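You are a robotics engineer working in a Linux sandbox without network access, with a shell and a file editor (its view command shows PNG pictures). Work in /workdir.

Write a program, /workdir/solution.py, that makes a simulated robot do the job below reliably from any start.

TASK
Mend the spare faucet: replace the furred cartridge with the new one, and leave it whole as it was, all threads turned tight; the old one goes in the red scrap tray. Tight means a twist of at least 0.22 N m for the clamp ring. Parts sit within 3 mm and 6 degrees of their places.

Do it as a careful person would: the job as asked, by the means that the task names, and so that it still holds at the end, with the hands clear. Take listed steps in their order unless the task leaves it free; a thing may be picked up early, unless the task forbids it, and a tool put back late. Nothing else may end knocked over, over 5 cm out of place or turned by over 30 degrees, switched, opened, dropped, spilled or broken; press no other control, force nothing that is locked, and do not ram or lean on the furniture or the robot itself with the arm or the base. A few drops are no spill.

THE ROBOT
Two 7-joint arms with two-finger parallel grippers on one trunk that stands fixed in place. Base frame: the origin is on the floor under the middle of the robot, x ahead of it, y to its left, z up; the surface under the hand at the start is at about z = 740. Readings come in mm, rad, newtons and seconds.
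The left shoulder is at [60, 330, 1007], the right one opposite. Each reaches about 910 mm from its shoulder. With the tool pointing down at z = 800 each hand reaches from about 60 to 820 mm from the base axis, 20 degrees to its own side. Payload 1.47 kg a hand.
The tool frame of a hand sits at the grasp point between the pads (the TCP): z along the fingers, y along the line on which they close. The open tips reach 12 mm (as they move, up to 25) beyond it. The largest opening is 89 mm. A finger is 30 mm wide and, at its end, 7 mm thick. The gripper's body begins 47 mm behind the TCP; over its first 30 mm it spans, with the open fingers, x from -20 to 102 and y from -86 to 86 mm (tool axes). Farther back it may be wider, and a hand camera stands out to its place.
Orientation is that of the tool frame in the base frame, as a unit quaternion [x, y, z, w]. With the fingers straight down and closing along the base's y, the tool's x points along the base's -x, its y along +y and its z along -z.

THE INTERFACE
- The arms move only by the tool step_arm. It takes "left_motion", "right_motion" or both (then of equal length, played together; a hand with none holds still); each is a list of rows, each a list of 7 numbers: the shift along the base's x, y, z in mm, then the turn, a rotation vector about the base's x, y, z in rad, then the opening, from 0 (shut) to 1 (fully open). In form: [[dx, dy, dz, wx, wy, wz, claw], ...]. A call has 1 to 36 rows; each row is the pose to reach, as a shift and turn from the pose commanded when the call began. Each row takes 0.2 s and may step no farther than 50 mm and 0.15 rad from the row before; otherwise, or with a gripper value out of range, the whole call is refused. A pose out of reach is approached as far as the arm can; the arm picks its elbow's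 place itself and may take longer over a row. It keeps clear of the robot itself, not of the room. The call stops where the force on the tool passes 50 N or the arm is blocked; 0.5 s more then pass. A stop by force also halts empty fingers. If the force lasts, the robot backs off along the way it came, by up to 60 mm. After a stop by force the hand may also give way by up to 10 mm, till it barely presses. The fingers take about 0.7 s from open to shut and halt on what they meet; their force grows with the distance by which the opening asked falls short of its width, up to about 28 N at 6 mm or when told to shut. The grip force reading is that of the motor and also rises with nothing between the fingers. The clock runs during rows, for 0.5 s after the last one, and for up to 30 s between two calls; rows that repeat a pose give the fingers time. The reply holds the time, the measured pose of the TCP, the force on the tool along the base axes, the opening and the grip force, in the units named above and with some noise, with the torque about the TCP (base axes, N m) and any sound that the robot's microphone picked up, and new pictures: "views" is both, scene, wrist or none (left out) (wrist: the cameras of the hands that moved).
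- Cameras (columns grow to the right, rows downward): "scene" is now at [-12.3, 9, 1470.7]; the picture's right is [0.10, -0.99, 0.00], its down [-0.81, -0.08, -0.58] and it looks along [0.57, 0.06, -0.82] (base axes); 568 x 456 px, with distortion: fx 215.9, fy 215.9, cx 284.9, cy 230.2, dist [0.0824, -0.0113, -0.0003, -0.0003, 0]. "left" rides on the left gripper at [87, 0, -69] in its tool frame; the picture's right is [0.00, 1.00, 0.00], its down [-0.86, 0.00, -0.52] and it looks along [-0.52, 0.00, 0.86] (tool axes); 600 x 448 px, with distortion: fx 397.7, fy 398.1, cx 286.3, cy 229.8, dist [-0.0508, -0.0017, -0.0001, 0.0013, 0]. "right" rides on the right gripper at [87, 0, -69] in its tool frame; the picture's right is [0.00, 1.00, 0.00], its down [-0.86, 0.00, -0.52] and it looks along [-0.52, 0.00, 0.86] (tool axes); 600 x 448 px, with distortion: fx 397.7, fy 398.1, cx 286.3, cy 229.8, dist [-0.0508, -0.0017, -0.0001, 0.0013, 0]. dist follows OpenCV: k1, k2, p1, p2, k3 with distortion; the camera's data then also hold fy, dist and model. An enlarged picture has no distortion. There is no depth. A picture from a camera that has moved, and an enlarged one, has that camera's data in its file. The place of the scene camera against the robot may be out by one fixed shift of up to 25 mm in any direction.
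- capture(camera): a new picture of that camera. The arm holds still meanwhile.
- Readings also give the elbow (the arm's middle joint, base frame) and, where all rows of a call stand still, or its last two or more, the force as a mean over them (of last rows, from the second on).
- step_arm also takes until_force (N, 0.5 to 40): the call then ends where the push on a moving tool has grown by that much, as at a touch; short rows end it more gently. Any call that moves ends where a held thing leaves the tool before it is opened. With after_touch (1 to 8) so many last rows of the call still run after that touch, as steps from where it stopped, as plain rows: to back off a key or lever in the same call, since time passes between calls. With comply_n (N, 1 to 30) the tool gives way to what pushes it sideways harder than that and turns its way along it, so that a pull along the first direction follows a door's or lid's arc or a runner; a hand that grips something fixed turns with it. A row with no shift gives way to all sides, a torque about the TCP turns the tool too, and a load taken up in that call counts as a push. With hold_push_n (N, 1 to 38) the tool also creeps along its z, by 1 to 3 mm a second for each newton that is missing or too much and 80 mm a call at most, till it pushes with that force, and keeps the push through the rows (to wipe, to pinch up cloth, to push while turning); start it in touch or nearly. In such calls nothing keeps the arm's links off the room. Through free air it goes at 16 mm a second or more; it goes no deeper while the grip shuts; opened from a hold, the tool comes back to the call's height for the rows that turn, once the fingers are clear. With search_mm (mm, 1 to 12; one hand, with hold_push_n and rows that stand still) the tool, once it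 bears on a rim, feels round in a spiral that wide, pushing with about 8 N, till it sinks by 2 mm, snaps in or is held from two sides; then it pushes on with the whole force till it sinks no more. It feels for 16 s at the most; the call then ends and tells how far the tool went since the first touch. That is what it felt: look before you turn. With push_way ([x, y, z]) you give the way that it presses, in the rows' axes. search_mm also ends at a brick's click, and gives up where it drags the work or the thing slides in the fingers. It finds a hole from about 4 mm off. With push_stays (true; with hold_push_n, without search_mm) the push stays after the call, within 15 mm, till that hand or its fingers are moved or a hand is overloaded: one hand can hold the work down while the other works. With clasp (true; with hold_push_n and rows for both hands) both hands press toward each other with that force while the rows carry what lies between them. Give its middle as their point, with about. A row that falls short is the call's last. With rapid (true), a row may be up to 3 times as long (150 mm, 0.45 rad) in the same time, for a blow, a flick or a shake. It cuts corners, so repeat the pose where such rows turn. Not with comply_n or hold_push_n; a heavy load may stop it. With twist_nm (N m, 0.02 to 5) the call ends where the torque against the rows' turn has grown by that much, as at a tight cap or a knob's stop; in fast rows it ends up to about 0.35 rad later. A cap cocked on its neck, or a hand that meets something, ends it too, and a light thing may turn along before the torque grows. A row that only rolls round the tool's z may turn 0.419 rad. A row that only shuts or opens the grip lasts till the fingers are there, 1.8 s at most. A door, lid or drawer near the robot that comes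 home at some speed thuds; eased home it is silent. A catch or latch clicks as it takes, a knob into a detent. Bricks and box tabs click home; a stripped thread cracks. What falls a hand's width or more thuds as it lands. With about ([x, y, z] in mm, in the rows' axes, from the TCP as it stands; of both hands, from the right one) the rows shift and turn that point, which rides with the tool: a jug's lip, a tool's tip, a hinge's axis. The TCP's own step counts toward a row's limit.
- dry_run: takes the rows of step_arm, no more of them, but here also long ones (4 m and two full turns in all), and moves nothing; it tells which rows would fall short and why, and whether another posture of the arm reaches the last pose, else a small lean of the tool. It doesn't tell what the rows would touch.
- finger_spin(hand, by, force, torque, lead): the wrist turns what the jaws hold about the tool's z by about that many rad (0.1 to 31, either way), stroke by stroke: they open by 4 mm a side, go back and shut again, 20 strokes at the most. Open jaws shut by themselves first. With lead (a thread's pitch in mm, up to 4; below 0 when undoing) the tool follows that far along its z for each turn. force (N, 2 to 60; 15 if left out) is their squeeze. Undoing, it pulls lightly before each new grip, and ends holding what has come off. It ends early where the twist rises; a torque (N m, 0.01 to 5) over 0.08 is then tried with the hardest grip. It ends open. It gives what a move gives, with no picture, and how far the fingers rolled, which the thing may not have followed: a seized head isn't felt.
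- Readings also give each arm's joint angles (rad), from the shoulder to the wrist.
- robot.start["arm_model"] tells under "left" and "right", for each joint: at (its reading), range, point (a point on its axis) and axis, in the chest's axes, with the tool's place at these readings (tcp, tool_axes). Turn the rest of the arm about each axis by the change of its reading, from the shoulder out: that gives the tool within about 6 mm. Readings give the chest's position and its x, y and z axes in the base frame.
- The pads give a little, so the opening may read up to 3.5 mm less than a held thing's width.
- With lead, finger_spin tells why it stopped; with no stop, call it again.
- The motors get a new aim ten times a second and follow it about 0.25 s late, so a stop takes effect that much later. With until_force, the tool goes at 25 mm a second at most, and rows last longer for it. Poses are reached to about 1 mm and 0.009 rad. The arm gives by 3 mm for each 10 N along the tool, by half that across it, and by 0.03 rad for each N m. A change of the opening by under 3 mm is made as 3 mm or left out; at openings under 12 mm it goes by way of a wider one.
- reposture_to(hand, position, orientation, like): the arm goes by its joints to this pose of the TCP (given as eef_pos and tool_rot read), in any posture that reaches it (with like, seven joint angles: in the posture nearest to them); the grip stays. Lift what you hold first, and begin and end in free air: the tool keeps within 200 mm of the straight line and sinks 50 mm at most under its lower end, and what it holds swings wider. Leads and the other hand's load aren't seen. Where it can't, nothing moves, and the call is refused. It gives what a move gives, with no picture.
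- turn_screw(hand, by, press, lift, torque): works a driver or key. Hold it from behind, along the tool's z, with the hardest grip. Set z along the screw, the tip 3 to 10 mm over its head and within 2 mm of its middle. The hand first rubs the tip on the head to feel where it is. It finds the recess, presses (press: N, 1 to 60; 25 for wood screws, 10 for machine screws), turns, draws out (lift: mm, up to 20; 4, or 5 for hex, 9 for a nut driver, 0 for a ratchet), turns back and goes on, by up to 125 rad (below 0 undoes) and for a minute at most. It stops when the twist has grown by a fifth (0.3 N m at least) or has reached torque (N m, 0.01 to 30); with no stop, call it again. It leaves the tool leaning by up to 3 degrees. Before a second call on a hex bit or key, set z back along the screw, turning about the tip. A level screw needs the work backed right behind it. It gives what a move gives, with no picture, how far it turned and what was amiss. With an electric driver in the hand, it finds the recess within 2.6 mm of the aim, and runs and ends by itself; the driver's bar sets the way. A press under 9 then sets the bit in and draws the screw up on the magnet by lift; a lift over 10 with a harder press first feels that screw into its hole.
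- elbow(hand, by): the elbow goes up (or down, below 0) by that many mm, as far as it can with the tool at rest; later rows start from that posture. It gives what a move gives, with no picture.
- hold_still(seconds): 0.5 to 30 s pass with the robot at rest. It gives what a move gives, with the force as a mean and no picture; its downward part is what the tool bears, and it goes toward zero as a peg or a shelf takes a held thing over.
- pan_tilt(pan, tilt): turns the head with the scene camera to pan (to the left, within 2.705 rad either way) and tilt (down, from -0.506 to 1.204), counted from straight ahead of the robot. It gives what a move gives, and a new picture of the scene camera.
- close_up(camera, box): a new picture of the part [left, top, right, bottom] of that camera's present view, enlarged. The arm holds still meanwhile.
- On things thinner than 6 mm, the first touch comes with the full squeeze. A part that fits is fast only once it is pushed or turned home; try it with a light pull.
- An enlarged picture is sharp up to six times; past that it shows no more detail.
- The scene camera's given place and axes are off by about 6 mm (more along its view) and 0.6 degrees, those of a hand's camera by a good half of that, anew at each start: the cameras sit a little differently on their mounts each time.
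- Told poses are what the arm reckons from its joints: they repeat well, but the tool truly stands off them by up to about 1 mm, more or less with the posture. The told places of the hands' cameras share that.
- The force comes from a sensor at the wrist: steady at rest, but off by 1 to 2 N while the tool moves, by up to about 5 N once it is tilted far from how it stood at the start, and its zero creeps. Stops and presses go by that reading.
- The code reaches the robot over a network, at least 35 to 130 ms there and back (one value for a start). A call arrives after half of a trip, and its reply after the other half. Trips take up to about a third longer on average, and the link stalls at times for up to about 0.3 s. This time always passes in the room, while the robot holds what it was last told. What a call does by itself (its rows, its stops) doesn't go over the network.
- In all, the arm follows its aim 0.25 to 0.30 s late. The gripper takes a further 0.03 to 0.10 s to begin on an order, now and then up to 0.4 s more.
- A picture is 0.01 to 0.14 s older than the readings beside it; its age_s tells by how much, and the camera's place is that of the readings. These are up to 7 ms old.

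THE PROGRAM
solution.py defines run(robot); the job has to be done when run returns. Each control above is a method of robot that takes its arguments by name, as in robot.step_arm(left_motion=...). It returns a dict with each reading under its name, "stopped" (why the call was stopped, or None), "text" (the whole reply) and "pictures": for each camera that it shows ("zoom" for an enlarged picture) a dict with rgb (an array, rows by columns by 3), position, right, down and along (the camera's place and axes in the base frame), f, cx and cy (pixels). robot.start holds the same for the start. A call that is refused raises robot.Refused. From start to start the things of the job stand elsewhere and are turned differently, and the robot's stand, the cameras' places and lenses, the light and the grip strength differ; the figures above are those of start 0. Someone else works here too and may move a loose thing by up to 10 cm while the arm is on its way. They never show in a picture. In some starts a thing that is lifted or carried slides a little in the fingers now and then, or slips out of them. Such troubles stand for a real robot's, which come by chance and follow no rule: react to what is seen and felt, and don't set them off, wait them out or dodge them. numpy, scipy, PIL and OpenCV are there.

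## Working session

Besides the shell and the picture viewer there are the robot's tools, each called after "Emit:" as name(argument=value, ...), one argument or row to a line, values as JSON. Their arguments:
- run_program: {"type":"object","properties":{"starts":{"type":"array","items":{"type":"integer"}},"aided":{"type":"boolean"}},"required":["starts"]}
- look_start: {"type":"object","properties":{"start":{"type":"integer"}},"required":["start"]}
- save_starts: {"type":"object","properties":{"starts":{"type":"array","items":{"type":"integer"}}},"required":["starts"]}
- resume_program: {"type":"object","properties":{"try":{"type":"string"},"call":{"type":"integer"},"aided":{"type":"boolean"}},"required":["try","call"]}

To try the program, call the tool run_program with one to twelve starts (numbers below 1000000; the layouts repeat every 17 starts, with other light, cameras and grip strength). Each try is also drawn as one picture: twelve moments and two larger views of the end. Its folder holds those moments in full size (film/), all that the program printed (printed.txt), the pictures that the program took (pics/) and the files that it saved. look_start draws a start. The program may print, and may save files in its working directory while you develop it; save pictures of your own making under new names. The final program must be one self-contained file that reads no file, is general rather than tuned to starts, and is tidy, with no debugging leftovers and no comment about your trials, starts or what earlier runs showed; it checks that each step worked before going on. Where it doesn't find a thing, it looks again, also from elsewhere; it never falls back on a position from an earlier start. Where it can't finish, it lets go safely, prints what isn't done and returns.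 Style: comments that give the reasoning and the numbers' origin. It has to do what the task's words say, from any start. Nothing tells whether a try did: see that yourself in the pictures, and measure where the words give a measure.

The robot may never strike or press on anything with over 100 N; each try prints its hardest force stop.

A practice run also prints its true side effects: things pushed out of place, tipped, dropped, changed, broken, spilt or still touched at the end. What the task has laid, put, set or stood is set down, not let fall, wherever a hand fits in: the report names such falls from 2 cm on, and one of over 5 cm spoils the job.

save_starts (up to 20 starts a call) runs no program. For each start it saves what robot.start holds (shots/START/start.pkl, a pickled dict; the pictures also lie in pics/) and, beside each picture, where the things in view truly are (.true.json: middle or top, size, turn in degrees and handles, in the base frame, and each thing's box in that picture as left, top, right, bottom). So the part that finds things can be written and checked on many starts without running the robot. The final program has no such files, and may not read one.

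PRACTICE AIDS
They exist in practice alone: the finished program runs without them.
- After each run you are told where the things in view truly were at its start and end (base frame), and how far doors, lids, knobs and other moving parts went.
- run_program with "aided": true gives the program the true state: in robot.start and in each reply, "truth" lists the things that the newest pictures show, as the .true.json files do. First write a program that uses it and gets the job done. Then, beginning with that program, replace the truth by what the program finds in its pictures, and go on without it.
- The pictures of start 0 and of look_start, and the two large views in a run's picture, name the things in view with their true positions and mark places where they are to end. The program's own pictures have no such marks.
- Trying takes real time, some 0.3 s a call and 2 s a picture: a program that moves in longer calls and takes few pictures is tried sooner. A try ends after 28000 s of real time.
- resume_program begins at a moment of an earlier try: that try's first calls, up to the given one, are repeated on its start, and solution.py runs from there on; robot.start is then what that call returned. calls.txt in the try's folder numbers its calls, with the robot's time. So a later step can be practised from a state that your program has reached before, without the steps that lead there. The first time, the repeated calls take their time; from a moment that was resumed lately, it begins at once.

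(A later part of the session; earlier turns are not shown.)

```bash
cd /workdir && cat src/a_head.py src/b_shape.py
```

```text
"""Replaces the cartridge of the spare faucet.

The right hand takes off lever, dome cover, clamp ring and furred cartridge and stands them on the
table, the left hand carries the furred cartridge to the red tray, and the right hand builds the
faucet up again round the new one.

Everything is found by laying line models of the things over the edges in the hand cameras'
pictures: before each grasp, again in the fingers, and once more in its seat. A part that was
moved or has slipped is searched for. If it lies too close to something for the fingers, it is drawn
into the open; if it no longer stands upright, it is passed from the right hand to the left in such
a way that the left can stand it up.

Lengths are in mm, angles in rad, forces in N.
"""
from contextlib import suppress
from dataclasses import dataclass, field
from functools import cached_property, lru_cache, partial
from itertools import product

import cv2
import numpy as np
from scipy.optimize import least_squares
from scipy.spatial import cKDTree
from scipy.spatial.transform import Rotation

X, Y, Z = AXES = np.eye(3)
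DEG = np.pi / 180


class Setback(Exception):
    """A step failed in a way that another attempt can mend."""


# ---------------------------------------------------------------------------------------- geometry

def turn(vector):
    """Rotation matrix of a rotation vector."""
    return Rotation.from_rotvec(vector).as_matrix()


def swing(a, b):
    """Rotation vector of the least turn that takes the unit vector a to b."""
    axis = np.cross(a, b)
    return axis * np.arctan2(np.linalg.norm(axis), np.dot(a, b)) / (np.linalg.norm(axis) + 1e-12)


def wrap(angle):
    return (angle + np.pi) % (2 * np.pi) - np.pi


def level(angle):
    """Level unit vectors at these angles from x."""
    return np.stack([np.cos(angle), np.sin(angle), 0 * angle], axis=-1)


def bearing(vector):
    return np.arctan2(vector[1], vector[0])


def apart(a, b):
    """Distance seen from above."""
    return np.linalg.norm(np.asarray(a)[..., :2] - np.asarray(b)[..., :2], axis=-1)


def spread(low, high, step):
    """Evenly spaced values from low to high, at most a step apart."""
    return np.linspace(low, high, int(np.ceil((high - low) / step)) + 1)


def grid(xs, ys, zs):
    return np.stack(np.meshgrid(xs, ys, zs, indexing="ij"), axis=-1).reshape(-1, 3).astype(float)


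def disc(radius, step, heights=(0,)):
    """Shifts within a level disc, at each of some heights."""
    shifts = grid(spread(-radius, radius, step), spread(-radius, radius, step), heights)
    return shifts[apart(shifts, (0, 0)) <= radius + step / 2]


class Pose:
    """A frame: its origin p and its axes, the columns of R."""

    def __init__(self, p=(0, 0, 0), R=AXES):
        self.p, self.R = np.array(p, float), np.array(R, float)

    def __call__(self, points):
        return np.asarray(points) @ self.R.T + self.p

    def __matmul__(self, other):
        return Pose(self(other.p), self.R @ other.R)

    @property
    def inverse(self):
        return Pose(-self.p @ self.R, self.R.T)

    @property
    def yaw(self):
        return bearing(self.R[:, 0])

    @property
    def tilt(self):
        return np.arccos(np.clip(self.R[2, 2], -1, 1))

    def at_height(self, z):
        return Pose((*self.p[:2], z), self.R)

    def moved(self, shift=(0, 0, 0), spin=(0, 0, 0), about=(0, 0, 0)):
        """Shifted along the outer frame's axes and turned about them, round a point of its own."""
        R = turn(spin) @ self.R
        return Pose(self(about) - R @ about + shift, R)


def facing(heading):
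    """Tool axes with the fingers down and the camera looking along the heading."""
    return turn(heading * Z) @ np.diag([-1.0, 1.0, -1.0])


def attitude(R):
    """Splits tool axes into a heading and the rotation vector that then tips the fingers from straight down."""
    tip = swing(-Z, R[:, 2])
    return bearing(-turn(-tip) @ R[:, 0]), tip


# ------------------------------------------------------------------------------------------ shapes

def box_surface(low, high, step=2.0):
    points = grid(*(spread(a, b, step) for a, b in zip(low, high)))
    return points[np.any((points == low) | (points == high), axis=1)]


def rectangle(x0, x1, y, z, corner=0):
    """The sides of a level rectangle, without its rounded corners; the one at x0 comes last."""
    return [((x0 + corner, -y, z), (x1 - corner, -y, z)), ((x0 + corner, y, z), (x1 - corner, y, z)),
            ((x1, corner - y, z), (x1, y - corner, z)), ((x0, corner - y, z), (x0, y - corner, z))]


def on_card(y0, y1, low, high):
    """The sides of a rectangle on the leaflet, which leans back by 27 degrees; the level ones come first."""
    foot, head = (turn(27 * DEG * Y) @ Z * up + np.outer((y0, y1), Y) for up in (low, high))
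    return [foot, head, *zip(foot, head)]


@dataclass(eq=False)
class Shape:
    """Solids of revolution about z and boxes, with the lines that show on them."""

    sections: list = field(default_factory=list)   # closed outlines of (radius, height), anticlockwise
    circles: list = field(default_factory=list)    # (radius, height) of creases
    shoulders: list = field(default_factory=list)  # (radius, height, rounding): centre line of a rounded top edge
    boxes: list = field(default_factory=list)      # opposite corners
    lines: list = field(default_factory=list)      # ends of straight edges
    dots: list = field(default_factory=list)       # (centre, radius) of level marks
    sheets: list = field(default_factory=list)     # two straight edges with a flat sheet between them

    def topped(self, other, height):
        """This shape with another one standing on its axis at that height."""
        up = height * Z
        return Shape(self.sections + [np.add(s, (0, height)) for s in other.sections],
                     self.circles + [(r, h + height) for r, h in other.circles],
                     self.shoulders + [(r, h + height, k) for r, h, k in other.shoulders],
                     self.boxes + [box + up for box in other.boxes],
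                     self.lines + [line + up for line in other.lines],
                     self.dots + [(centre + up, r) for centre, r in other.dots])

    @property
    def round(self):
        return not self.lines

    def rims(self):
        """Each straight piece of the sections, as (radius, height) of both its ends."""
        return [ends for s in self.sections for ends in zip(np.array(s, float), np.roll(s, -1, axis=0))]

    @cached_property
    def cloud(self):
        """Points of the surface, 2 mm apart."""
        points = [box_surface(*box) for box in self.boxes]
        points += [np.linspace(np.linspace(*a, 240), np.linspace(*b, 240), 160).reshape(-1, 3) for a, b in self.sheets]
        for a, b in self.rims():
            for r, h in np.linspace(a, b, int(np.linalg.norm(b - a) / 2) + 1, endpoint=False):
                points.append(r * level(spread(0, 2 * np.pi, 2 / max(r, 1))) + h * Z)
        return np.vstack(points)

    @cached_property
    def middle(self):
        return (self.cloud.min(axis=0) + self.cloud.max(axis=0)) / 2

    @cached_property
    def radius(self):
        return np.linalg.norm(self.cloud - self.middle, axis=1).max()

    @cached_property
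    def raster(self):
        """The cross-section at 4 cells per mm, shrunk by 0.5 mm so that no line hides itself."""
        raster = np.zeros((640, 160), np.uint8)
        for section in self.sections:
            cv2.fillPoly(raster, [np.round(4 * np.add(section, (0, 2))).astype(np.int32)], 1)
        return cv2.erode(raster, np.ones((5, 5), np.uint8)) > 0

    def contains(self, points):
        rows = (4 * (points[..., 2] + 2) + 0.5).astype(int).clip(0, 639)
        columns = (4 * np.hypot(points[..., 0], points[..., 1]) + 0.5).astype(int).clip(0, 159)
        inside = self.raster[rows, columns]
        for low, high in self.boxes:
            inside |= np.all((points > np.add(low, 0.5)) & (points < np.add(high, -0.5)), axis=-1)
        return inside

    def outline(self, eye, spacing):
        """Points and directions of the creases and contours that an eye at this place sees."""
        points, ways = [], []
        for centre, r in [(h * Z, r) for r, h in self.circles] + self.dots:
            angles = spread(0, 2 * np.pi, min(spacing / r, 0.8))[1:]
            points.append(r * level(angles) + centre)
            ways.append(level(angles + np.pi / 2))
        for r, h, rounding in self.shoulders:
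            # A rounded edge shows a contour where its normal is square to the line of sight.
            out = level(spread(0, 2 * np.pi, spacing / (r + rounding))[1:])
            across, up = out @ eye - r, eye[2] - h
            rise = np.arctan2(up, across) - np.sign(up) * np.arccos(np.minimum(rounding / np.hypot(across, up), 1))
            rim = out * (r + rounding * np.cos(rise))[:, None] + np.outer(h + rounding * np.sin(rise), Z)
            real = (rise > 0) & (rise < np.pi / 2)
            points.append(rim[real])
            ways.append((np.roll(rim, -1, axis=0) - np.roll(rim, 1, axis=0))[real])
        lines = list(self.lines)
        for (r, h0), (r1, h1) in self.rims():
            if r == r1 and h1 - h0 > 4 and np.hypot(*eye[:2]) > r:  # an outer wall is grazed on both sides
                for out in r * level(bearing(eye) + np.arccos(r / np.hypot(*eye[:2])) * np.array([-1, 1])):
                    lines.append((out + h0 * Z, out + h1 * Z))
        for a, b in lines:
            way = np.subtract(b, a)
            count = max(1, round(np.linalg.norm(way) / spacing))
            points.append(a + np.outer((np.arange(count) + 0.5) / count, way))
            ways.append(np.tile(way, (count, 1)))
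        points, ways = np.vstack(points), np.vstack(ways)
        sight = (eye - points) / np.linalg.norm(eye - points, axis=1, keepdims=True)
        steps = np.r_[1:30:0.8, 30:130:2.0]
        seen = ~self.contains(points[:, None] + steps[:, None] * sight[:, None]).any(axis=1)
        return points[seen], ways[seen] / np.linalg.norm(ways[seen], axis=1, keepdims=True)


# The things' dimensions, measured in calibrated pictures. Each has its origin in the middle of its
# foot; the faucet's spout and the lever's arm point along x.
BODY = Shape([[(0, 12), (30, 12), (30, 17), (27, 20), (27, 88), (20, 88), (20, 100), (19, 100), (19, 66), (0, 66)]],
             circles=[(30, 17), (27, 20), (27, 88), (20, 100), (19, 100)],
             boxes=[((-55, -70, 0), (125, 70, 11.8)), ((20, -10, 48), (112, 10, 76))],  # plate and spout
             lines=rectangle(-55, 125, 70, 12))
CARTRIDGE = Shape([[(0, 0), (16.5, 0), (17.5, 1), (17.5, 35), (12.5, 35), (12.5, 54.5), (11.5, 56), (6, 56), (6, 76),
                    (4.5, 78), (0, 78)]],
                  circles=[(17.5, 1), (17.5, 35), (12.5, 35), (12.5, 54.5), (11.5, 56), (6, 56), (6, 76), (4.5, 78)])
RING = Shape([[(20, 0), (23.5, 0), (23.5, 16), (13.1, 16), (13.1, 11), (20, 11)]],
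             circles=[(23.5, 16), (13.1, 16), (13.1, 11), (23.5, 0), (20, 0)])
DOME = Shape([[(25, 0), (27, 0), (27, 20), (26.2, 24.2), (23.8, 27.8), (20.2, 30.2), (16, 31), (13.5, 31), (13.5, 27.5),
               (24.5, 21)]],
             circles=[(13.5, 31), (13.5, 27.5), (25, 0), (27, 0), (24.5, 21)], shoulders=[(16, 20, 11)])
LEVER = Shape([[(7.7, 0), (18, 0), (19, 1), (19, 26), (17, 28), (0, 28), (0, 20), (6.5, 20), (6.5, 2)]],
              circles=[(17, 28), (19, 25.8), (19, 1), (18, 0), (7.7, 0)],
              boxes=[((15, -8.6, 18.4), (85, 8.6, 25.6))],
              lines=rectangle(18, 84.5, 8.5, 24.8)[:3] + rectangle(18, 84.5, 8.5, 19.2)[:3]
              + rectangle(18, 83, 6.8, 26)[:2]  # the arm's edges are rounded, so its flat top shows too
              + [((x, y, 19), (x, y, 25)) for x in (17.5, 84.5) for y in (-8.5, 8.5)],
              dots=[((0, 6, 28.2), 3), ((0, -6, 28.2), 3)])
ARM = Shape(LEVER.sections, boxes=LEVER.boxes, lines=LEVER.lines)  # the lever without its hub's circles
TRAY = Shape(boxes=[((-67, -77, 0), (67, 77, 4)), ((-70, -80, 0), (-67, 80, 30)), ((67, -80, 0), (70, 80, 30)),
                    ((-70, -80, 0), (70, -77, 30)), ((-70, 77, 0), (70, 80, 30))],
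             lines=rectangle(-70, 70, 80, 30, corner=14))
# The leaflet is an A3 card. Its edges may be faint against the table, but its black panel shows under any light.
CARD, PANEL = on_card(-210, 210, 0, 297), on_card(-193, -61, 10, 113)
LEAFLET = Shape(lines=CARD + PANEL, sheets=[CARD[:2]])


def tip_reach(opening):
    """How far the finger tips stand beyond the TCP; measured by touch, as they shut along arcs."""
    return np.interp(opening, (0, 12, 26, 38, 46, 54, 70, 89), (24.3, 25.3, 25, 24.5, 23.4, 22.3, 18.7, 12.2))


@lru_cache(maxsize=None)
def finger_cloud(opening):
    """Both fingers in the tool frame: 30 mm wide, 7 mm thick at the tip and thicker toward the knuckle."""
    x, out, back = box_surface((-15, 0, 0), (15, 8, 50)).T
    finger = np.c_[x, opening / 2 + out * (1 + back / 30), tip_reach(opening) - back]
    return np.vstack([finger, finger * (1, -1, 1)])


# The rest of the hand, from the robot's description: the two linkages, the body, then camera and wrist.
PALM = np.vstack([box_surface((-16, 30, -77), (16, 86, -30), 6), box_surface((-16, -86, -77), (16, -30, -30), 6),
                  box_surface((-20, -60, -77), (102, 60, -47), 6), box_surface((-45, -50, -200), (110, 50, -77), 8)])
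```

```bash
cd /workdir && cp solution.py /tmp/solution_final_f.py && cat src/g_work.py
```

```text
# ---------------------------------------------------------------------------------------- handling

CLEAR = 20    # mm kept round and under a travelling hand and its part
SPARE = 22    # by which the fingers open wider than a part
LIFTED = 205  # height of the TCP over the table at which an empty hand clears the whole faucet


def headroom(cloud, pose, relief):
    points = pose(cloud)
    return (points[:, 2] - relief[cells_of(points)]).min()


class Handler:
    """Finds, takes, carries and sets down things on the table round the faucet."""

    def __init__(self, robot):
        self.link = Link(robot)
        self.left, self.right = self.hands = Hand(self.link, "left"), Hand(self.link, "right")
        self.bench = Bench(self.link)
        self.faucet = Faucet("faucet", BODY)
        self.leaflet = Thing("leaflet", LEAFLET)
        self.things = [self.faucet, self.leaflet]
        self.setbacks = 0  # in the present step
        self.random = np.random.default_rng(0)

    def whim(self, count=None):
        """A random cost, so that after a setback the same choice isn't made again."""
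        return self.random.uniform(0, 40 * self.setbacks, count)

    def other(self, hand):
        return self.right if hand is self.left else self.left

    # ---- moving

    def relief(self, margin, without=None, clutter=0):
        """Heights of the known things, grown by a margin; other things on the table count as so high."""
        heights = np.where(self.bench.free, 0, clutter).astype(np.float32) + np.float32(self.bench.level)
        for thing in self.things:
            if thing.pose and thing is not without:
                points = thing.pose(thing.shape.cloud)
                np.maximum.at(heights, cells_of(points), points[:, 2])
        return cv2.dilate(heights, cv2.getStructuringElement(cv2.MORPH_ELLIPSE, (2 * (margin // CELL) + 1,) * 2))

    def travel(self, hand, goal):
        """Up, across and down to a pose, or to as low over it as is clear. Parts are carried low."""
        if goal is not hand.home:
            self.go_home(self.other(hand))
        relief, cloud = self.relief(CLEAR, clutter=30), hand.cloud(hand.opening)  # the trays are at most 30 high
        if hand.part:
            cloud = np.vstack([cloud, hand.held(hand.part.shape.cloud)])

        def lowest(pose):
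            return pose.p[2] + CLEAR - headroom(cloud, pose, relief)

        start = hand.pose
        cruise = max(map(lowest, [start] + hand.path(goal, 15)))
        if not hand.part and apart(start.p, goal.p) > 60:  # the faucet may not stand where it was seen
            cruise = max(cruise, self.bench.level + LIFTED)
        over, end = (goal.at_height(max(goal.p[2], z)) for z in (cruise, lowest(goal)))
        if start.p[2] < cruise - 2:
            hand.move(start.at_height(cruise), 10 if hand.part else 25)
        hand.move(over, 22 if hand.part else 40)
        if end.p[2] < over.p[2] - 2:
            if not hand.part:
                hand.move(end, 25)
            elif hand.move(end, 5, until_force=5):
                raise Setback(f"something is in the way under the {hand.part.name}")

    def go_home(self, *hands):
        for hand in hands:
            if apart(hand.pose.p, hand.home.p) > 20:
                self.travel(hand, hand.home)
                hand.straighten()

    def hover(self, hand, pose):
        """Brings an open hand, or one with a part, as near to a pose as it can, to look from there."""
        if not hand.part and hand.claw < 1:
            self.travel(hand, hand.pose)
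            hand.open(89)
        self.travel(hand, hand.drawn_in(pose))

    def view_table(self, anchor=None):
        self.go_home(*self.hands)
        self.bench.look(anchor)
        poses = self.bench.poses_of(LEAFLET, spread(-40, 40, 2.5) * DEG)  # it faces the reader
        self.leaflet.pose = poses[0] if poses else None

    # ---- finding

    def look(self, hand, thing, point, radius):
        """A picture for finding a thing in, with all else that is known to be there noted."""
        view = hand.look(point, radius)
        poses = {other: other.pose for other in self.things}
        for each in self.hands:
            view.hide(each.pose(finger_cloud(round(each.opening))))
            if each.part:
                poses[each.part] = each.pose @ each.held
        for other, pose in poses.items():
            if pose and other is not thing:
                view.hide(pose(other.shape.cloud))
        return view

    def sight(self, view, thing, pose, side, depth, lean=0):
        """Measures a thing from a rough pose, which may be out by so much across and along the view, and in lean."""
        shape, ground = thing.shape, self.bench.level
        if not isinstance(thing, Part):
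            return settle(view, shape, [pose], side, depth, Z)
        middle, R = pose(shape.middle), thing.levelled(pose.R)
        flat, ray = Pose(middle - R @ shape.middle, R), middle - view.camera.p
        height = flat(shape.cloud)[:, 2].min() - ground
        # Most often a part lies flat, and on the table. The less a fit is free, the less reflections can mislead it.
        fits = [(0, settle(view, shape, thing.tipped(pose, lean, 8), side, depth, AXES)),
                (1, settle(view, shape, [flat], side, depth, Z))]
        if height < 25:
            fits.append((1.5, settle(view, shape, [flat.moved(-ray * height / ray[2])], side + 2, 0, Z)))
        return max(((favour + seen.weight - max(ground - 2 - seen.pose(shape.cloud)[:, 2].min(), 0), seen)
                    for favour, seen in fits), key=lambda judged: judged[0])[1]

    def swivel(self, view, thing, sighting):
        """Turns a sighting of the lever round its hub if the arm's own lines clearly speak for another direction."""
        for pose in peaks(view, ARM, thing.lookalikes(sighting.pose), disc(2, 2), 2, 1):
            rival = self.sight(view, thing, pose, 2, 2)
            old, new = (fit(view, ARM, each.pose, (X, Y), Z).weight for each in (sighting, rival))
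            if new > old + 1:  # chance scatters a weight by 0.4
                return rival
        return sighting

    def may_lie(self, hand, thing, pose):
        """Nothing lies in the table, in another thing, or behind the leaflet, whose print can suggest anything."""
        points = pose(thing.shape.cloud[::5])
        if self.leaflet.pose:
            x, y, _ = self.leaflet.pose.inverse(pose(thing.shape.middle))
            if x > -10 and abs(y) < 220:
                return False
        sunk = sum(other.shape.contains(other.pose.inverse(points)).mean()
                   for other in self.things if other.pose and other is not thing)
        return points[:, 2].min() > self.bench.level - 20 - hand.doubt and sunk < 0.25

    def nearer(self, hand, point):
        """This hand, unless it can't reach down to a point and the other is free to do better."""
        other = self.other(hand)
        low = np.r_[point[:2], self.bench.level + 100]
        return other if not hand.part and hand.overreach(low) > max(other.overreach(low), 0) else hand

    def confirm(self, thing, hand):
        """Measures a thing from close by. Tells whether it is at rest about where it was expected."""
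        hand = self.nearer(hand, thing.pose.p)
        focus, radius = thing.focus
        for heading in thing.headings(hand):
            point = np.r_[thing.pose(focus)[:2], thing.pose(thing.shape.cloud)[:, 2].max() + max(60, 0.85 * radius)]
            # The camera stands behind the TCP and looks forward: from 35 mm farther on it sees under a held part.
            self.hover(hand, Pose(point + 35 * bool(hand.part) * level(heading), facing(heading)))
            for _ in range(4):  # until it is seen twice in the same place
                before, thing.spot = thing.pose, thing.pose(thing.shape.middle)
                view = self.look(hand, thing, before(focus), radius + hand.doubt)
                sighting = self.swivel(view, thing, self.sight(view, thing, before, 8 + hand.doubt, 6 + hand.doubt))
                if not thing.is_in(view, sighting) or not self.may_lie(hand, thing, sighting.pose):
                    break
                thing.pose = sighting.pose
                if np.linalg.norm(thing.pose(focus) - before(focus)) < max(3, radius / 20):
                    if not isinstance(thing, Part):  # the table's height is known better than it can be seen
                        thing.pose = thing.pose.at_height(self.bench.level)
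                    return True
        thing.pose = None
        return False

    def guesses(self, view, thing, spot, radius, pitch):
        """Rough poses of a thing within a radius of a spot: the best for each way of lying, and on the faucet."""
        shape, pitch, spot = thing.shape, max(pitch, thing.shape.radius / 18), np.r_[spot[:2], self.bench.level]
        leaning = [turn(angle * DEG * Y) for angle in (30, 60, 120, 150)] if shape.round else []  # against something
        for rest in [*thing.rests, *leaning]:
            poses = thing.turned(thing.resting(rest, spot), pitch)
            found = peaks(view, shape, poses, disc(radius, pitch), pitch, 20)
            yield from [pose for pose in found if thing.has_colour(view, pose)][:3 if shape.round else 6]
        if isinstance(thing, Part) and apart(spot, self.faucet.pose.p) < radius + 30:
            seat = self.faucet.pose.moved(thing.seat * Z)
            heights = spread(0, self.faucet.shape.cloud[:, 2].max() + 4 - thing.seat, 4)
            yield from peaks(view, shape, [seat, *thing.lookalikes(seat)], disc(6, 3, heights), 3, 3)
            if shape.round:  # it may hang askew on the stem or stick in the bore's mouth
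                yield from peaks(view, shape, thing.tipped(seat, 60, 12), disc(27, 3, heights), 3, 6)

    def search(self, thing, hand, spot, quarters):
        """Looks round a spot, facing so many quarter turns outward, and then at the likeliest places enlarged."""
        hand = self.nearer(hand, spot)
        spot, heading = np.r_[spot[:2], self.bench.level], quarters * hand.usual
        # From this height the middle of the picture lies 75 mm ahead of the TCP, and the fingers hide its far corners.
        height = LIFTED + 80 * isinstance(thing, Faucet)
        self.hover(hand, Pose(spot + height * Z - 25 * level(heading), facing(heading)))
        shape, wide = thing.shape, self.look(hand, thing, spot, 300)
        rough = [self.sight(wide, thing, pose, 4, 14) for pose in self.guesses(wide, thing, spot, 130, 4)]
        rough = [sighting.pose for sighting in sorted(rough, key=lambda s: -s.weight)
                 if sighting.weight > 0.5 and self.may_lie(hand, thing, sighting.pose)]
        for rank in range(3):
            if not rough:
                break
            place = rough[0](shape.middle)
            view = self.look(hand, thing, place, shape.radius + 25)
            seen = [self.sight(view, thing, pose, 4, 12, lean=16)
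                    for pose in rough if apart(pose(shape.middle), place) < 30]
            if rank == 0 and not thing.is_in(view, weightiest(seen)):  # the place may be right and the pose wrong
                seen += [self.sight(view, thing, pose, 4, 12) for pose in self.guesses(view, thing, place, 30, 3)]
            best = weightiest(seen)
            if thing.is_in(view, best) and self.may_lie(hand, thing, best.pose):
                thing.pose = best.pose
                return True
            rough = [pose for pose in rough if apart(pose(shape.middle), place) >= 30]
        return False

    def lookouts(self, thing):
        """Spots and headings to search at: where it was, where the scene camera points, then all the table."""
        if thing.spot is not None:
            yield from product([thing.spot], (1, -1))
            if not any(hand.part for hand in self.hands):
                self.view_table()
        for spot in self.bench.hints(thing)[:4]:
            if not any(other.pose and apart(other.pose(other.shape.middle), spot) < 25 for other in self.things):
                yield from product([spot], (1, 2))
        in_reach = np.any([hand.overreach(CELLS + self.bench.level * Z) < 0 for hand in self.hands], axis=0)
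        spots = self.bench.places(in_reach, 150)
        last = spots.mean(axis=0) if thing.spot is None else thing.spot
        for spot in sorted(spots, key=lambda spot: apart(spot, last)):
            yield spot, (-1, 2, 1)[self.setbacks % 3]

    def find(self, thing, hand):
        """Makes sure where a thing is, with this hand if it reaches."""
        if thing.pose and self.confirm(thing, hand):
            return
        if isinstance(thing, Part):  # it may have fallen on the faucet, or have been moved with it
            self.find(self.faucet, self.right)
        for spot, quarters in self.lookouts(thing):
            if self.search(thing, hand, spot, quarters) and self.confirm(thing, hand):
                return
        raise Setback(f"the {thing.name} is nowhere to be seen")

    def measure(self, hand, onlooker=None):
        """Finds how the part sits in the fingers, where it may have slid and tipped. Tells whether it was seen."""
        part, tool = hand.part, hand.pose
        pose = tool @ hand.held
        view = self.look(onlooker or hand, part, pose(part.shape.middle), part.shape.radius + 20)
        pads = hand.held.inverse(15 * Z)
        poses = [pose.moved(spin=tool.R @ (0, tip, roll), about=pads) for tip in spread(-24, 24, 4) * DEG
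                 for roll in ([0] if part.shape.round else spread(-9, 9, 3) * DEG)]
        shifts = grid(spread(-12, 12, 2), (-1, 1), spread(-6, 34, 2)) @ tool.R.T
        guesses = [pose] + peaks(view, part.shape, poses, shifts, 2, 5)
        best = weightiest(settle(view, part.shape, [guess], 2, 3, AXES) for guess in guesses)
        seen = part.is_in(view, best) and best.count > 2.5 * part.shape.radius  # else the fingers hide its bulk
        if seen:
            hand.held = tool.inverse @ best.pose
        return seen

    # ---- taking and setting down

    def roomier(self, part, relief):
        """A shift of up to 50 mm that takes a part away from what is round it, and onto the free top if it can."""
        bench, cloud, axis = self.bench, part.pose(part.shape.cloud[::20]), part.pose.R[:, 2]
        # On its round side it would roll away from under the fingers, unless it is drawn along its axis.
        shifts = disc(50, 10) if abs(axis[2]) > 0.5 else np.outer(spread(-50, 50, 10), level(bearing(axis)))
        gaps = room(bench.table & (relief < cloud[:, 2].min() + 5))
        on_the_way = [cells_of(cloud + share * shifts[:, None]) for share in (0.3, 0.6, 1)]
        gains = sum(gaps[cells].min(axis=1) for cells in on_the_way) + 60 * bench.free[on_the_way[-1]].mean(axis=1)
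        return shifts[np.argmax(gains + self.whim(len(shifts)) / 10)]

    def drag(self, hand, part):
        """Presses the shut fingers on a part's top, leaning away from what stands near, and draws it into the open."""
        near, wide = self.relief(3, without=part), self.relief(CLEAR, without=part)
        cloud, shift, shut, choices = part.pose(part.shape.cloud), self.roomier(part, near), hand.cloud(0), []
        top = cloud[cloud[:, 2] > cloud[:, 2].max() - 0.5].mean(axis=0)
        for heading, lean in product(spread(0, 2 * np.pi, 30 * DEG), disc(45, 15) * DEG):
            R = turn(lean) @ facing(heading)
            tips = finger_cloud(0) @ R.T
            pose = Pose(top - tips[tips[:, 2] < tips[:, 2].min() + 1].mean(axis=0), R)
            if all(hand.reaches(each) and headroom(shut, each, near) > 2 for each in (pose, pose.moved(shift))):
                cramped = max(-headroom(PALM, pose, wide), 0)
                choices.append((cramped + 50 * np.linalg.norm(lean) + self.whim() / 4, pose))
        if choices:
            pose = min(choices, key=lambda choice: choice[0])[1]
            self.travel(hand, hand.pose)
            hand.open(0)
            self.travel(hand, pose)
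            if hand.feel(pose.moved(-6 * Z)) and hand.pose.p[2] < pose.p[2] + 6:
                # A light push is enough, as the pads hold better on the part than the part does on the table.
                hand.play(np.outer(spread(0, 1, 0.07)[1:], np.r_[shift, 0, 0, 0]), hold_push_n=5, push_way=[0, 0, -1])
                part.pose = part.pose.moved(shift)
            hand.back_off()

    def grip(self, hand, part):
        """Shuts the fingers on a part that has just been found, by the best grasp that there is room for.

        Where there is none, it makes room for the next attempt.
        """
        relief, choices = self.relief(3, without=part), []
        for pose, width, cost in part.grasps(hand.usual):
            for spare in (SPARE, SPARE / 2) if hand.reaches(pose) else ():
                lack = max(2 - headroom(hand.cloud(width + SPARE / 2, width + spare), pose, relief), 0)
                if lack < 5:
                    choices.append((cost + 15 * lack - 4 * spare + self.whim(), pose.moved(lack * Z), width, spare))
        if not choices:
            self.drag(hand, part)
            raise Setback(f"there was no room for the fingers at the {part.name}")
        choices.sort(key=lambda choice: choice[0])
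        if hand is self.right and part.pose.tilt > np.pi / 4:  # the left hand will have to get at it too
            choices = [(cost, pose, width, spare) for cost, pose, width, spare in choices[:30]
                       if any(self.meetings(part, pose.inverse @ part.pose, width))] or choices
        _, pose, width, hand.spare = choices[0]
        self.travel(hand, pose)
        hand.open(width + hand.spare)
        seen, part.pose = part.pose, None  # if the grasp fails, it was moved or wrongly seen, and has to be sought anew
        if hand.feel(pose):  # a low rim beside the part still leaves enough of it between the fingers
            if hand.pose.p[2] > pose.p[2] + 8:
                raise Setback(f"the fingers met something on the way to the {part.name}")
            hand.move(hand.pose.moved(3 * Z))
        hand.grip(width)
        part.pose = seen

    def lift(self, hand, part):
        """Lifts a gripped part straight up; the snaps let go at about 10 N."""
        hand.part, hand.held = part, hand.pose.inverse @ part.pose
        pose, part.pose = part.pose, None
        if hand.move(hand.pose.moved(20 * Z), 4, until_force=25):
            hand.part, part.pose = None, pose
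            raise Setback(f"the {part.name} doesn't come up")

    def free_spot(self, hand, R):
        """Where to park the held part with these axes: near the faucet, far from the edge, with room to take it."""
        bench, part, relief = self.bench, hand.part, self.relief(CELL) - self.bench.level
        spots, resting = bench.places(bench.free, 10), part.resting(R, np.zeros(3))
        under = cells_of(spots[:, None] + resting(part.shape.cloud[::50]))
        # Open fingers take up 35 mm beside a part, of which the free top leaves out 10. From 25 mm over the
        # TCP on, the hand takes up 110. Each need has 10 mm added, as a slight lack costs little.
        needs = [(45, relief < 1), (35, bench.free), (120, relief < (resting @ hand.held.inverse).p[2] + 25)]
        lacks = [need - room(mask)[under].min(axis=1) for need, mask in needs]
        lacks += [each.overreach(spots + LIFTED * Z) + 20
                  for each in self.hands if each.side in (hand.side, part.taker)]
        lacks += [(180 - room(bench.table)[cells_of(spots)]) / 5]  # a lesser need: room for a fallen part to roll
        costs = 0.6 * (np.maximum(lacks, 0) ** 2).sum(axis=0) + 0.4 * apart(spots, self.faucet.spot)
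        return spots[np.argmin(costs + self.whim(len(spots)))]

    def axes_to_rest(self, hand, aim):
        """The held part's axes in the nearest way of resting, turned to that aim if it has one."""
        R = hand.part.levelled(facing(hand.usual) @ hand.held.R)
        return R if hand.part.aim(R) is None else turn((aim - hand.part.aim(R)) * Z) @ R

    def bring(self, hand, place):
        """Carries the part over place(), the pose it is to have, and measures it there.

        Returns the tool's pose for that place, and whether the part was seen in the fingers.
        """
        self.travel(hand, place() @ hand.held.inverse)
        seen = self.measure(hand)
        goal = place() @ hand.held.inverse
        self.travel(hand, goal)
        return goal, seen

    def release(self, hand):
        part = hand.part
        part.pose = hand.pose @ hand.held
        hand.open(hand.opening + hand.spare)
        hand.move(hand.pose.moved(30 * Z), 10)

    def set_down(self, hand, spot=None):
        """Sets the part down on a spot, or on a free one, turned so that the right hand can take it again."""
        part, aim = hand.part, self.right.usual
        spot = self.free_spot(hand, self.axes_to_rest(hand, aim)) if spot is None else spot
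        goal, seen = self.bring(hand, lambda: part.resting(self.axes_to_rest(hand, aim), spot))
        # A leaning finger's corner may reach a few mm lower than the part, and then touches first.
        goal = goal.moved(max(spot[2] - goal(finger_cloud(round(hand.opening)))[:, 2].min(), 0) * Z)
        if not hand.feel(goal.moved(-15 * Z)) or hand.pose.p[2] > goal.p[2] + (5 if seen else 25):
            raise Setback(f"the {part.name} didn't touch down where it should")
        self.release(hand)

    def meetings(self, part, held, width):
        """Ways to pass on a part that the right hand holds so: a cost, that hand's pose, and the left one's grasp."""
        giver, taker = self.right, self.left
        # Both arms reach this with the fingers level, over the faucet's top and away from the table's edge.
        place = (np.clip(self.faucet.spot[0] - 70, 450, 550), 40, self.bench.level + 285)
        around = cKDTree(held.inverse(giver.cloud(width, width + SPARE)))
        for heading in spread(0, 2 * np.pi, 15 * DEG) if part.shape.round else (0, np.pi):
            grasp = part.grasp(heading)
            gap = around.query(grasp(taker.cloud(part.width, part.width + SPARE)), distance_upper_bound=10)[0].min()
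            for roll in spread(0, 2 * np.pi, 15 * DEG) if gap > 3 else ():
                taking = Pose(place, turn(-np.pi / 2 * X) @ facing(roll))
                offer = taking @ Pose(R=grasp.R.T) @ held.inverse
                strain = max(giver.strain(offer.R), taker.strain(taking.R))
                if strain < 2.8 and offer.R[:, 2] @ (0, 1, -1) > 0.85:  # the right hand points left or down
                    yield max(strain, 2) - 0.05 * min(gap, 10) + self.whim() / 200, offer, grasp

    def hand_over(self):
        """Passes the right hand's part to the left, which takes it as if it stood upright, if there is a way."""
        giver, taker, part = self.right, self.left, self.right.part
        self.travel(giver, giver.pose)
        self.measure(giver)
        plans = list(self.meetings(part, giver.held, giver.opening))
        if not plans:
            return False
        _, offer, grasp = min(plans, key=lambda plan: plan[0])
        self.travel(giver, offer)
        self.measure(giver)
        taker.spare = SPARE
        taker.open(part.width + SPARE)
        taker.move(giver.pose @ giver.held @ grasp @ Pose(-70 * Z), 30)
        self.measure(giver, onlooker=taker)
        goal = giver.pose @ giver.held @ grasp
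        taker.move(goal @ Pose(-60 * Z), 10)
        if taker.feel(goal):
            raise Setback(f"the left hand met something on the way to the {part.name}")
        taker.grip(part.width)
        held = taker.pose.inverse @ giver.pose @ giver.held
        giver.open(giver.opening + SPARE)
        taker.part, taker.held = part, held
        giver.back_off()
        return True

    def regroup(self):
        """After a setback: frees the hands, parks what they hold, and looks at the table afresh."""
        for hand in sorted(self.hands, key=lambda hand: bool(hand.part)):
            if not hand.part and hand.claw == 0:
                hand.open(hand.opening + SPARE / 2)
            if apart(hand.pose.p, hand.home.p) > 20:
                hand.back_off()
            if hand.part:
                self.measure(hand)  # it may have tipped in the fingers, and now reach lower
                self.bench.free &= apart(CELLS, hand.pose.p) > 40  # something unknown may have been put there
                self.set_down(hand)
        self.view_table()
```

```bash
cd /workdir && cat src/h_job.py
```

```text
# ----------------------------------------------------------------------------------------- the job

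class Repair(Handler):
    def __init__(self, robot):
        super().__init__(robot)
        # Seats and resting heights were measured by touch. The cartridge is held by its neck, over the bore's rim.
        cartridge = dict(shape=CARTRIDGE, rests=(ON_FOOT, ON_SIDE), width=25, tips=38, seat=66,
                         handles=[(0, 0, 17), (0, 0, 4), (0, 0, 53)])
        any_way = (ON_FOOT, ON_TOP, ON_SIDE)
        self.old = Part("furred cartridge", hue=BRASS, taker="left", **cartridge)
        self.new = Part("new cartridge", hue=BLUE, **cartridge)
        self.ring = Part("clamp ring", RING, BRASS, any_way, width=47, seat=90, proud=4, pitch=1.5,
                         handles=[(0, 0, 8)])
        self.dome = Part("dome cover", DOME, None, any_way, width=54, seat=88, proud=1.5, press=31,
                         handles=[(0, 0, 10)])
        self.lever = Part("lever", LEVER, None, LEVER_RESTS, width=38, seat=124, proud=1, press=0,
                          handles=[(56, 0, 22), (0, 0, 14), (0, 0, 2), (38, 0, 22), (76, 0, 22)])
        self.tray = Thing("scrap tray", TRAY, RED)
        self.things += [self.old, self.new, self.ring, self.dome, self.lever, self.tray]
        self.faucet.build([self.old, self.ring, self.dome, self.lever])

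    def steps(self):
        parts = (self.lever, self.dome, self.ring)
        return ([("find the faucet", self.survey),
                 ("find the scrap tray", partial(self.find, self.tray, self.left)),
                 ("find the new cartridge", partial(self.find, self.new, self.right))]
                + [(f"take off the {part.name}", partial(self.take_off, part)) for part in (*parts, self.old)]
                + [("put the furred cartridge in the scrap tray", self.scrap)]
                + [(f"fit the {part.name}", partial(self.mount, part)) for part in (self.new, *parts[::-1])]
                + [("see that the furred cartridge is still in the tray", self.scrap),
                   ("take the hands away", partial(self.go_home, *self.hands))])

    def insist(self, step):
        """Every step begins by looking at how things stand, so after a setback it can simply be begun again."""
        for self.setbacks in range(8):
            try:
                if self.setbacks:
                    self.link("hold_still", seconds=2)  # what has fallen comes to rest
                    self.regroup()
                step()
                return True
            except Exception as setback:  # of any kind, as a useless picture may leave nothing to compute with
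                print("Setback:", setback)
        return False

    def let_go(self):
        """Leaves the hands empty and clear; if no place is found for a part, it is set down where it is."""
        if not self.insist(self.regroup):
            for hand in self.hands:
                with suppress(Setback):
                    if hand.part:
                        hand.feel(hand.pose.at_height(self.bench.level))
                    hand.open(hand.opening + SPARE)
                    hand.back_off()

    # ---- getting to know the place

    def survey(self):
        self.view_table()
        self.find(self.faucet, self.right)
        self.touch_table()
        self.calibrate_right()
        self.find(self.faucet, self.right)
        self.calibrate_left()
        self.view_table(anchor=self.faucet)

    def touch_table(self):
        hand, bench = self.right, self.bench
        spots = bench.places(bench.free, 10)
        gaps = np.minimum(room(bench.free), room(self.relief(CELL) < bench.level + 50) - 70)[cells_of(spots)]
        spot = spots[np.argmax(np.minimum(gaps, 80) - np.maximum(hand.overreach(spots) + 50, 0)
                               - 0.05 * apart(spots, self.faucet.spot) + self.whim(len(spots)))]
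        goal = Pose(spot + tip_reach(0) * Z, facing(hand.usual))
        self.travel(hand, goal.moved(30 * Z))
        hand.open(0)
        if not hand.feel(goal.moved(-25 * Z)):
            raise Setback("the table isn't where it was expected")
        # The arm gives by 0.3 mm for each newton.
        bench.level = hand.pose.p[2] - tip_reach(0) + 0.3 * hand.reading("ft_force")[2]
        self.faucet.pose = self.faucet.pose.at_height(bench.level)

    def sight_lever(self, hand, pose):
        """The lever on the faucet, as an uncalibrated camera sees it from this pose of the hand."""
        self.hover(hand, pose)
        lever = self.faucet.pose.moved(self.lever.seat * Z)
        view = self.look(hand, self.faucet, lever(LEVER.middle), 65)
        sighting = settle(view, LEVER, [lever], 2 * hand.doubt, hand.doubt + 4, Z)
        if not self.lever.is_in(view, sighting):
            raise Setback("the lever isn't on the faucet where it was seen")
        return view, sighting.pose

    def calibrate_right(self):
        """Views from opposite sides show the camera's shift, views from near and far its turn."""
        hand, top = self.right, self.faucet.pose(self.faucet.shape.cloud[:, 2].max() * Z)
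        views = [(0, (0, 0, 60)), (0, (50, 20, 150)), (np.pi, (-40, 25, 150)), (np.pi, (0, 0, 60))]
        seen = [self.sight_lever(hand, Pose(top + shift, facing(hand.usual + about))) for about, shift in views]
        correction, misfit = camera_correction(*zip(*seen), self.bench.level + self.lever.seat)
        if misfit > 0.7:  # a sighting is good to 0.4 mm
            raise Setback("the views of the lever don't agree")
        hand.correction, hand.doubt = correction, 0

    def calibrate_left(self):
        """The left hand needs less precision; one look at the lever, whose place is now known, will do."""
        hand, lever = self.left, self.faucet.pose((self.lever.seat * Z))
        view, seen = self.sight_lever(hand, Pose(lever + (-20, 90, 100), facing(-hand.usual)))
        hand.correction, hand.doubt = hand.correction.moved((lever - seen.p) @ view.told.R), 0

    # ---- taking apart

    def regrip(self, ring, centre, wrist):
        """Takes the ring afresh, about its axis, with the last joint at this angle."""
        hand = self.right
        hand.open(ring.width + 17)
        hand.spin(hand.wrist - wrist)
        hand.move(Pose(centre, facing(hand.heading)))
        hand.grip(ring.width)

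    def unscrew(self, ring):
        """Turns the gripped ring in strokes over the wrist's range until a light pull lifts it."""
        hand, rise = self.right, ring.pitch * 4.9 / (2 * np.pi)
        for _ in range(8):  # the thread has about three turns, which take four strokes
            if not hand.move(hand.pose.moved(8 * Z), 1, until_force=5):
                ring.pose = ring.pose.moved(8 * Z)
                return
            self.regrip(ring, ring.pose(ring.grasp().p), 2.4)
            if hand.spin(4.9, rise, 0.3, twist_nm=0.9):
                raise Setback("the clamp ring doesn't turn")
            ring.pose = ring.pose.moved(rise * Z)
        raise Setback("the clamp ring doesn't come off")

    def take(self, hand, part):
        """Finds a part and takes it up, with this hand if it reaches. Returns the hand that has it."""
        self.find(part, hand)
        hand = self.nearer(hand, part.pose(part.shape.middle))
        self.grip(hand, part)
        if part.pitch and self.faucet.seats(part):
            self.unscrew(part)
        self.lift(hand, part)
        return hand

    def take_off(self, part):
        if part in self.faucet.parts:
            self.find(self.faucet, self.right)
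            self.faucet.build(self.faucet.parts[:-1])
            part.pose = self.faucet.pose.moved(part.seat * Z)
        self.set_down(self.take(self.right, part))

    def fetch(self, hand, part, suits):
        """Ends with the part in this hand in a way that suits; each round that doesn't leaves it better placed."""
        for _ in range(5):
            holder = self.take(hand, part)
            if holder is hand and suits():
                return
            if holder is hand and (hand.pose @ hand.held).tilt > np.pi / 4 and self.hand_over():
                holder = self.left
            self.set_down(holder)
        raise Setback(f"no good hold was found on the {part.name}")

    def scrapped(self):
        """Looks whether the furred cartridge is in the tray, nearer to its floor than to its 30 mm rim."""
        self.find(self.tray, self.left)
        self.find(self.old, self.left)
        x, y, z = self.tray.pose.inverse(self.old.pose(CARTRIDGE.cloud)).T
        return abs(x.mean()) < 60 and abs(y.mean()) < 70 and z.min() < 15

    def scrap(self):
        if not self.scrapped():
            self.fetch(self.left, self.old, lambda: True)
            self.set_down(self.left, self.tray.pose(4 * Z))
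            if not self.scrapped():
                raise Setback("the furred cartridge isn't in the tray")

    # ---- building up

    def holds_well(self):
        """Whether the right hand has its part about in the grasp by which it is mounted."""
        hand = self.right
        grasp = hand.held.inverse
        straight = hand.part.shape.round or abs(attitude(grasp.R)[0]) < 20 * DEG
        return straight and grasp.R[2, 2] < -np.cos(12 * DEG) and apart(grasp(15 * Z), (0, 0)) < 8

    def insert(self, part):
        """Lowers the held part onto its seat and lets go of it."""
        hand, faucet = self.right, self.faucet
        self.travel(hand, hand.pose)
        self.find(faucet, hand)
        seat = faucet.pose((part.seat + part.proud) * Z)
        goal, seen = self.bring(hand, lambda: Pose(seat, self.axes_to_rest(hand, faucet.pose.yaw)))
        if not seen or not self.holds_well():
            raise Setback(f"the {part.name} has shifted in the fingers")
        self.link.snapped = False
        if not hand.feel(goal.moved(-6 * Z)):
            raise Setback(f"the {part.name} met no seat")

        def held_up():
            """Heights are seen to 2 mm, and a rim holds a part up by 5 mm or more."""
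            return (hand.pose @ hand.held).p[2] > seat[2] + 3.5

        if held_up():  # it may only have slid in the fingers; feeling round with a seated part would drag the faucet
            self.measure(hand)
        if held_up():  # the clearances are 0.5 to 1.5 mm
            hand.play(np.zeros((3, 6)), hold_push_n=8, search_mm=3, push_way=[0, 0, -1])
        if held_up():
            raise Setback(f"the {part.name} doesn't go down to its seat")
        part.pose = hand.pose @ hand.held
        hand.open(part.width + SPARE)

    def tighten(self, ring):
        """Screws the ring down until the twist rises, then by small steps to well over the 0.22 N m asked for."""
        hand = self.right
        centre = self.faucet.pose((ring.seat + ring.proud) * Z) + ring.grasp().p
        drop = ring.pitch * 4.4 / (2 * np.pi)
        for stroke in range(9):
            self.regrip(ring, centre - min(stroke * drop, ring.proud - 1) * Z, -2.4)
            if hand.spin(-4.4, -drop - 1, 0.2, twist_nm=0.15):  # 1 mm more presses it into the thread with 3 N
                firm = 0
                for _ in range(12):
                    hand.spin(-0.04)
                    firm += hand.reading("torque")[2] > 0.38  # a reading is good to 0.1, so two are wanted
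                    if firm == 2:
                        hand.open(ring.width + 17)
                        return
        raise Setback("the clamp ring doesn't get tight")

    def press(self, part):
        """Presses a part home with the finger tips on its top, as it would slide through a grip."""
        hand = self.right
        top = part.seat + part.proud + part.shape.cloud[:, 2].max()
        goal = Pose(self.faucet.pose((top + tip_reach(part.press)) * Z), facing(hand.heading))
        hand.move(goal.moved(8 * Z), 10)
        hand.open(part.press)
        if not hand.feel(goal.moved(-8 * Z)):
            raise Setback(f"the {part.name} isn't there to be pressed")
        for force in (26, 32):  # push fits take up to 24 N
            if not self.link.snapped:
                hand.play(np.zeros((10, 6)), hold_push_n=force)
        hand.back_off()
        if not self.link.snapped:
            raise Setback(f"the {part.name} wasn't heard to snap on")

    def inspect(self, part):
        """Checks a part against its seat, with some margin to the 6 degrees that are allowed."""
        part.pose = seat = self.faucet.pose.moved(part.seat * Z)
        self.find(part, self.right)
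        off = seat.inverse @ part.pose
        if np.linalg.norm(off.p) > 3 or off.tilt > 5 * DEG or not part.shape.round and abs(off.yaw) > 3.5 * DEG:
            raise Setback(f"the {part.name} doesn't sit right")

    def mount(self, part):
        self.fetch(self.right, part, self.holds_well)
        self.insert(part)
        if part.pitch:
            self.tighten(part)
        if part.press is not None:
            self.press(part)
        self.inspect(part)
        self.faucet.build(self.faucet.parts + [part])


def run(robot):
    repair = Repair(robot)
    steps = repair.steps()
    while steps and repair.insist(steps[0][1]):
        del steps[0]
    if steps:
        repair.let_go()
        print("Not done:", "; ".join(name for name, _ in steps))
```

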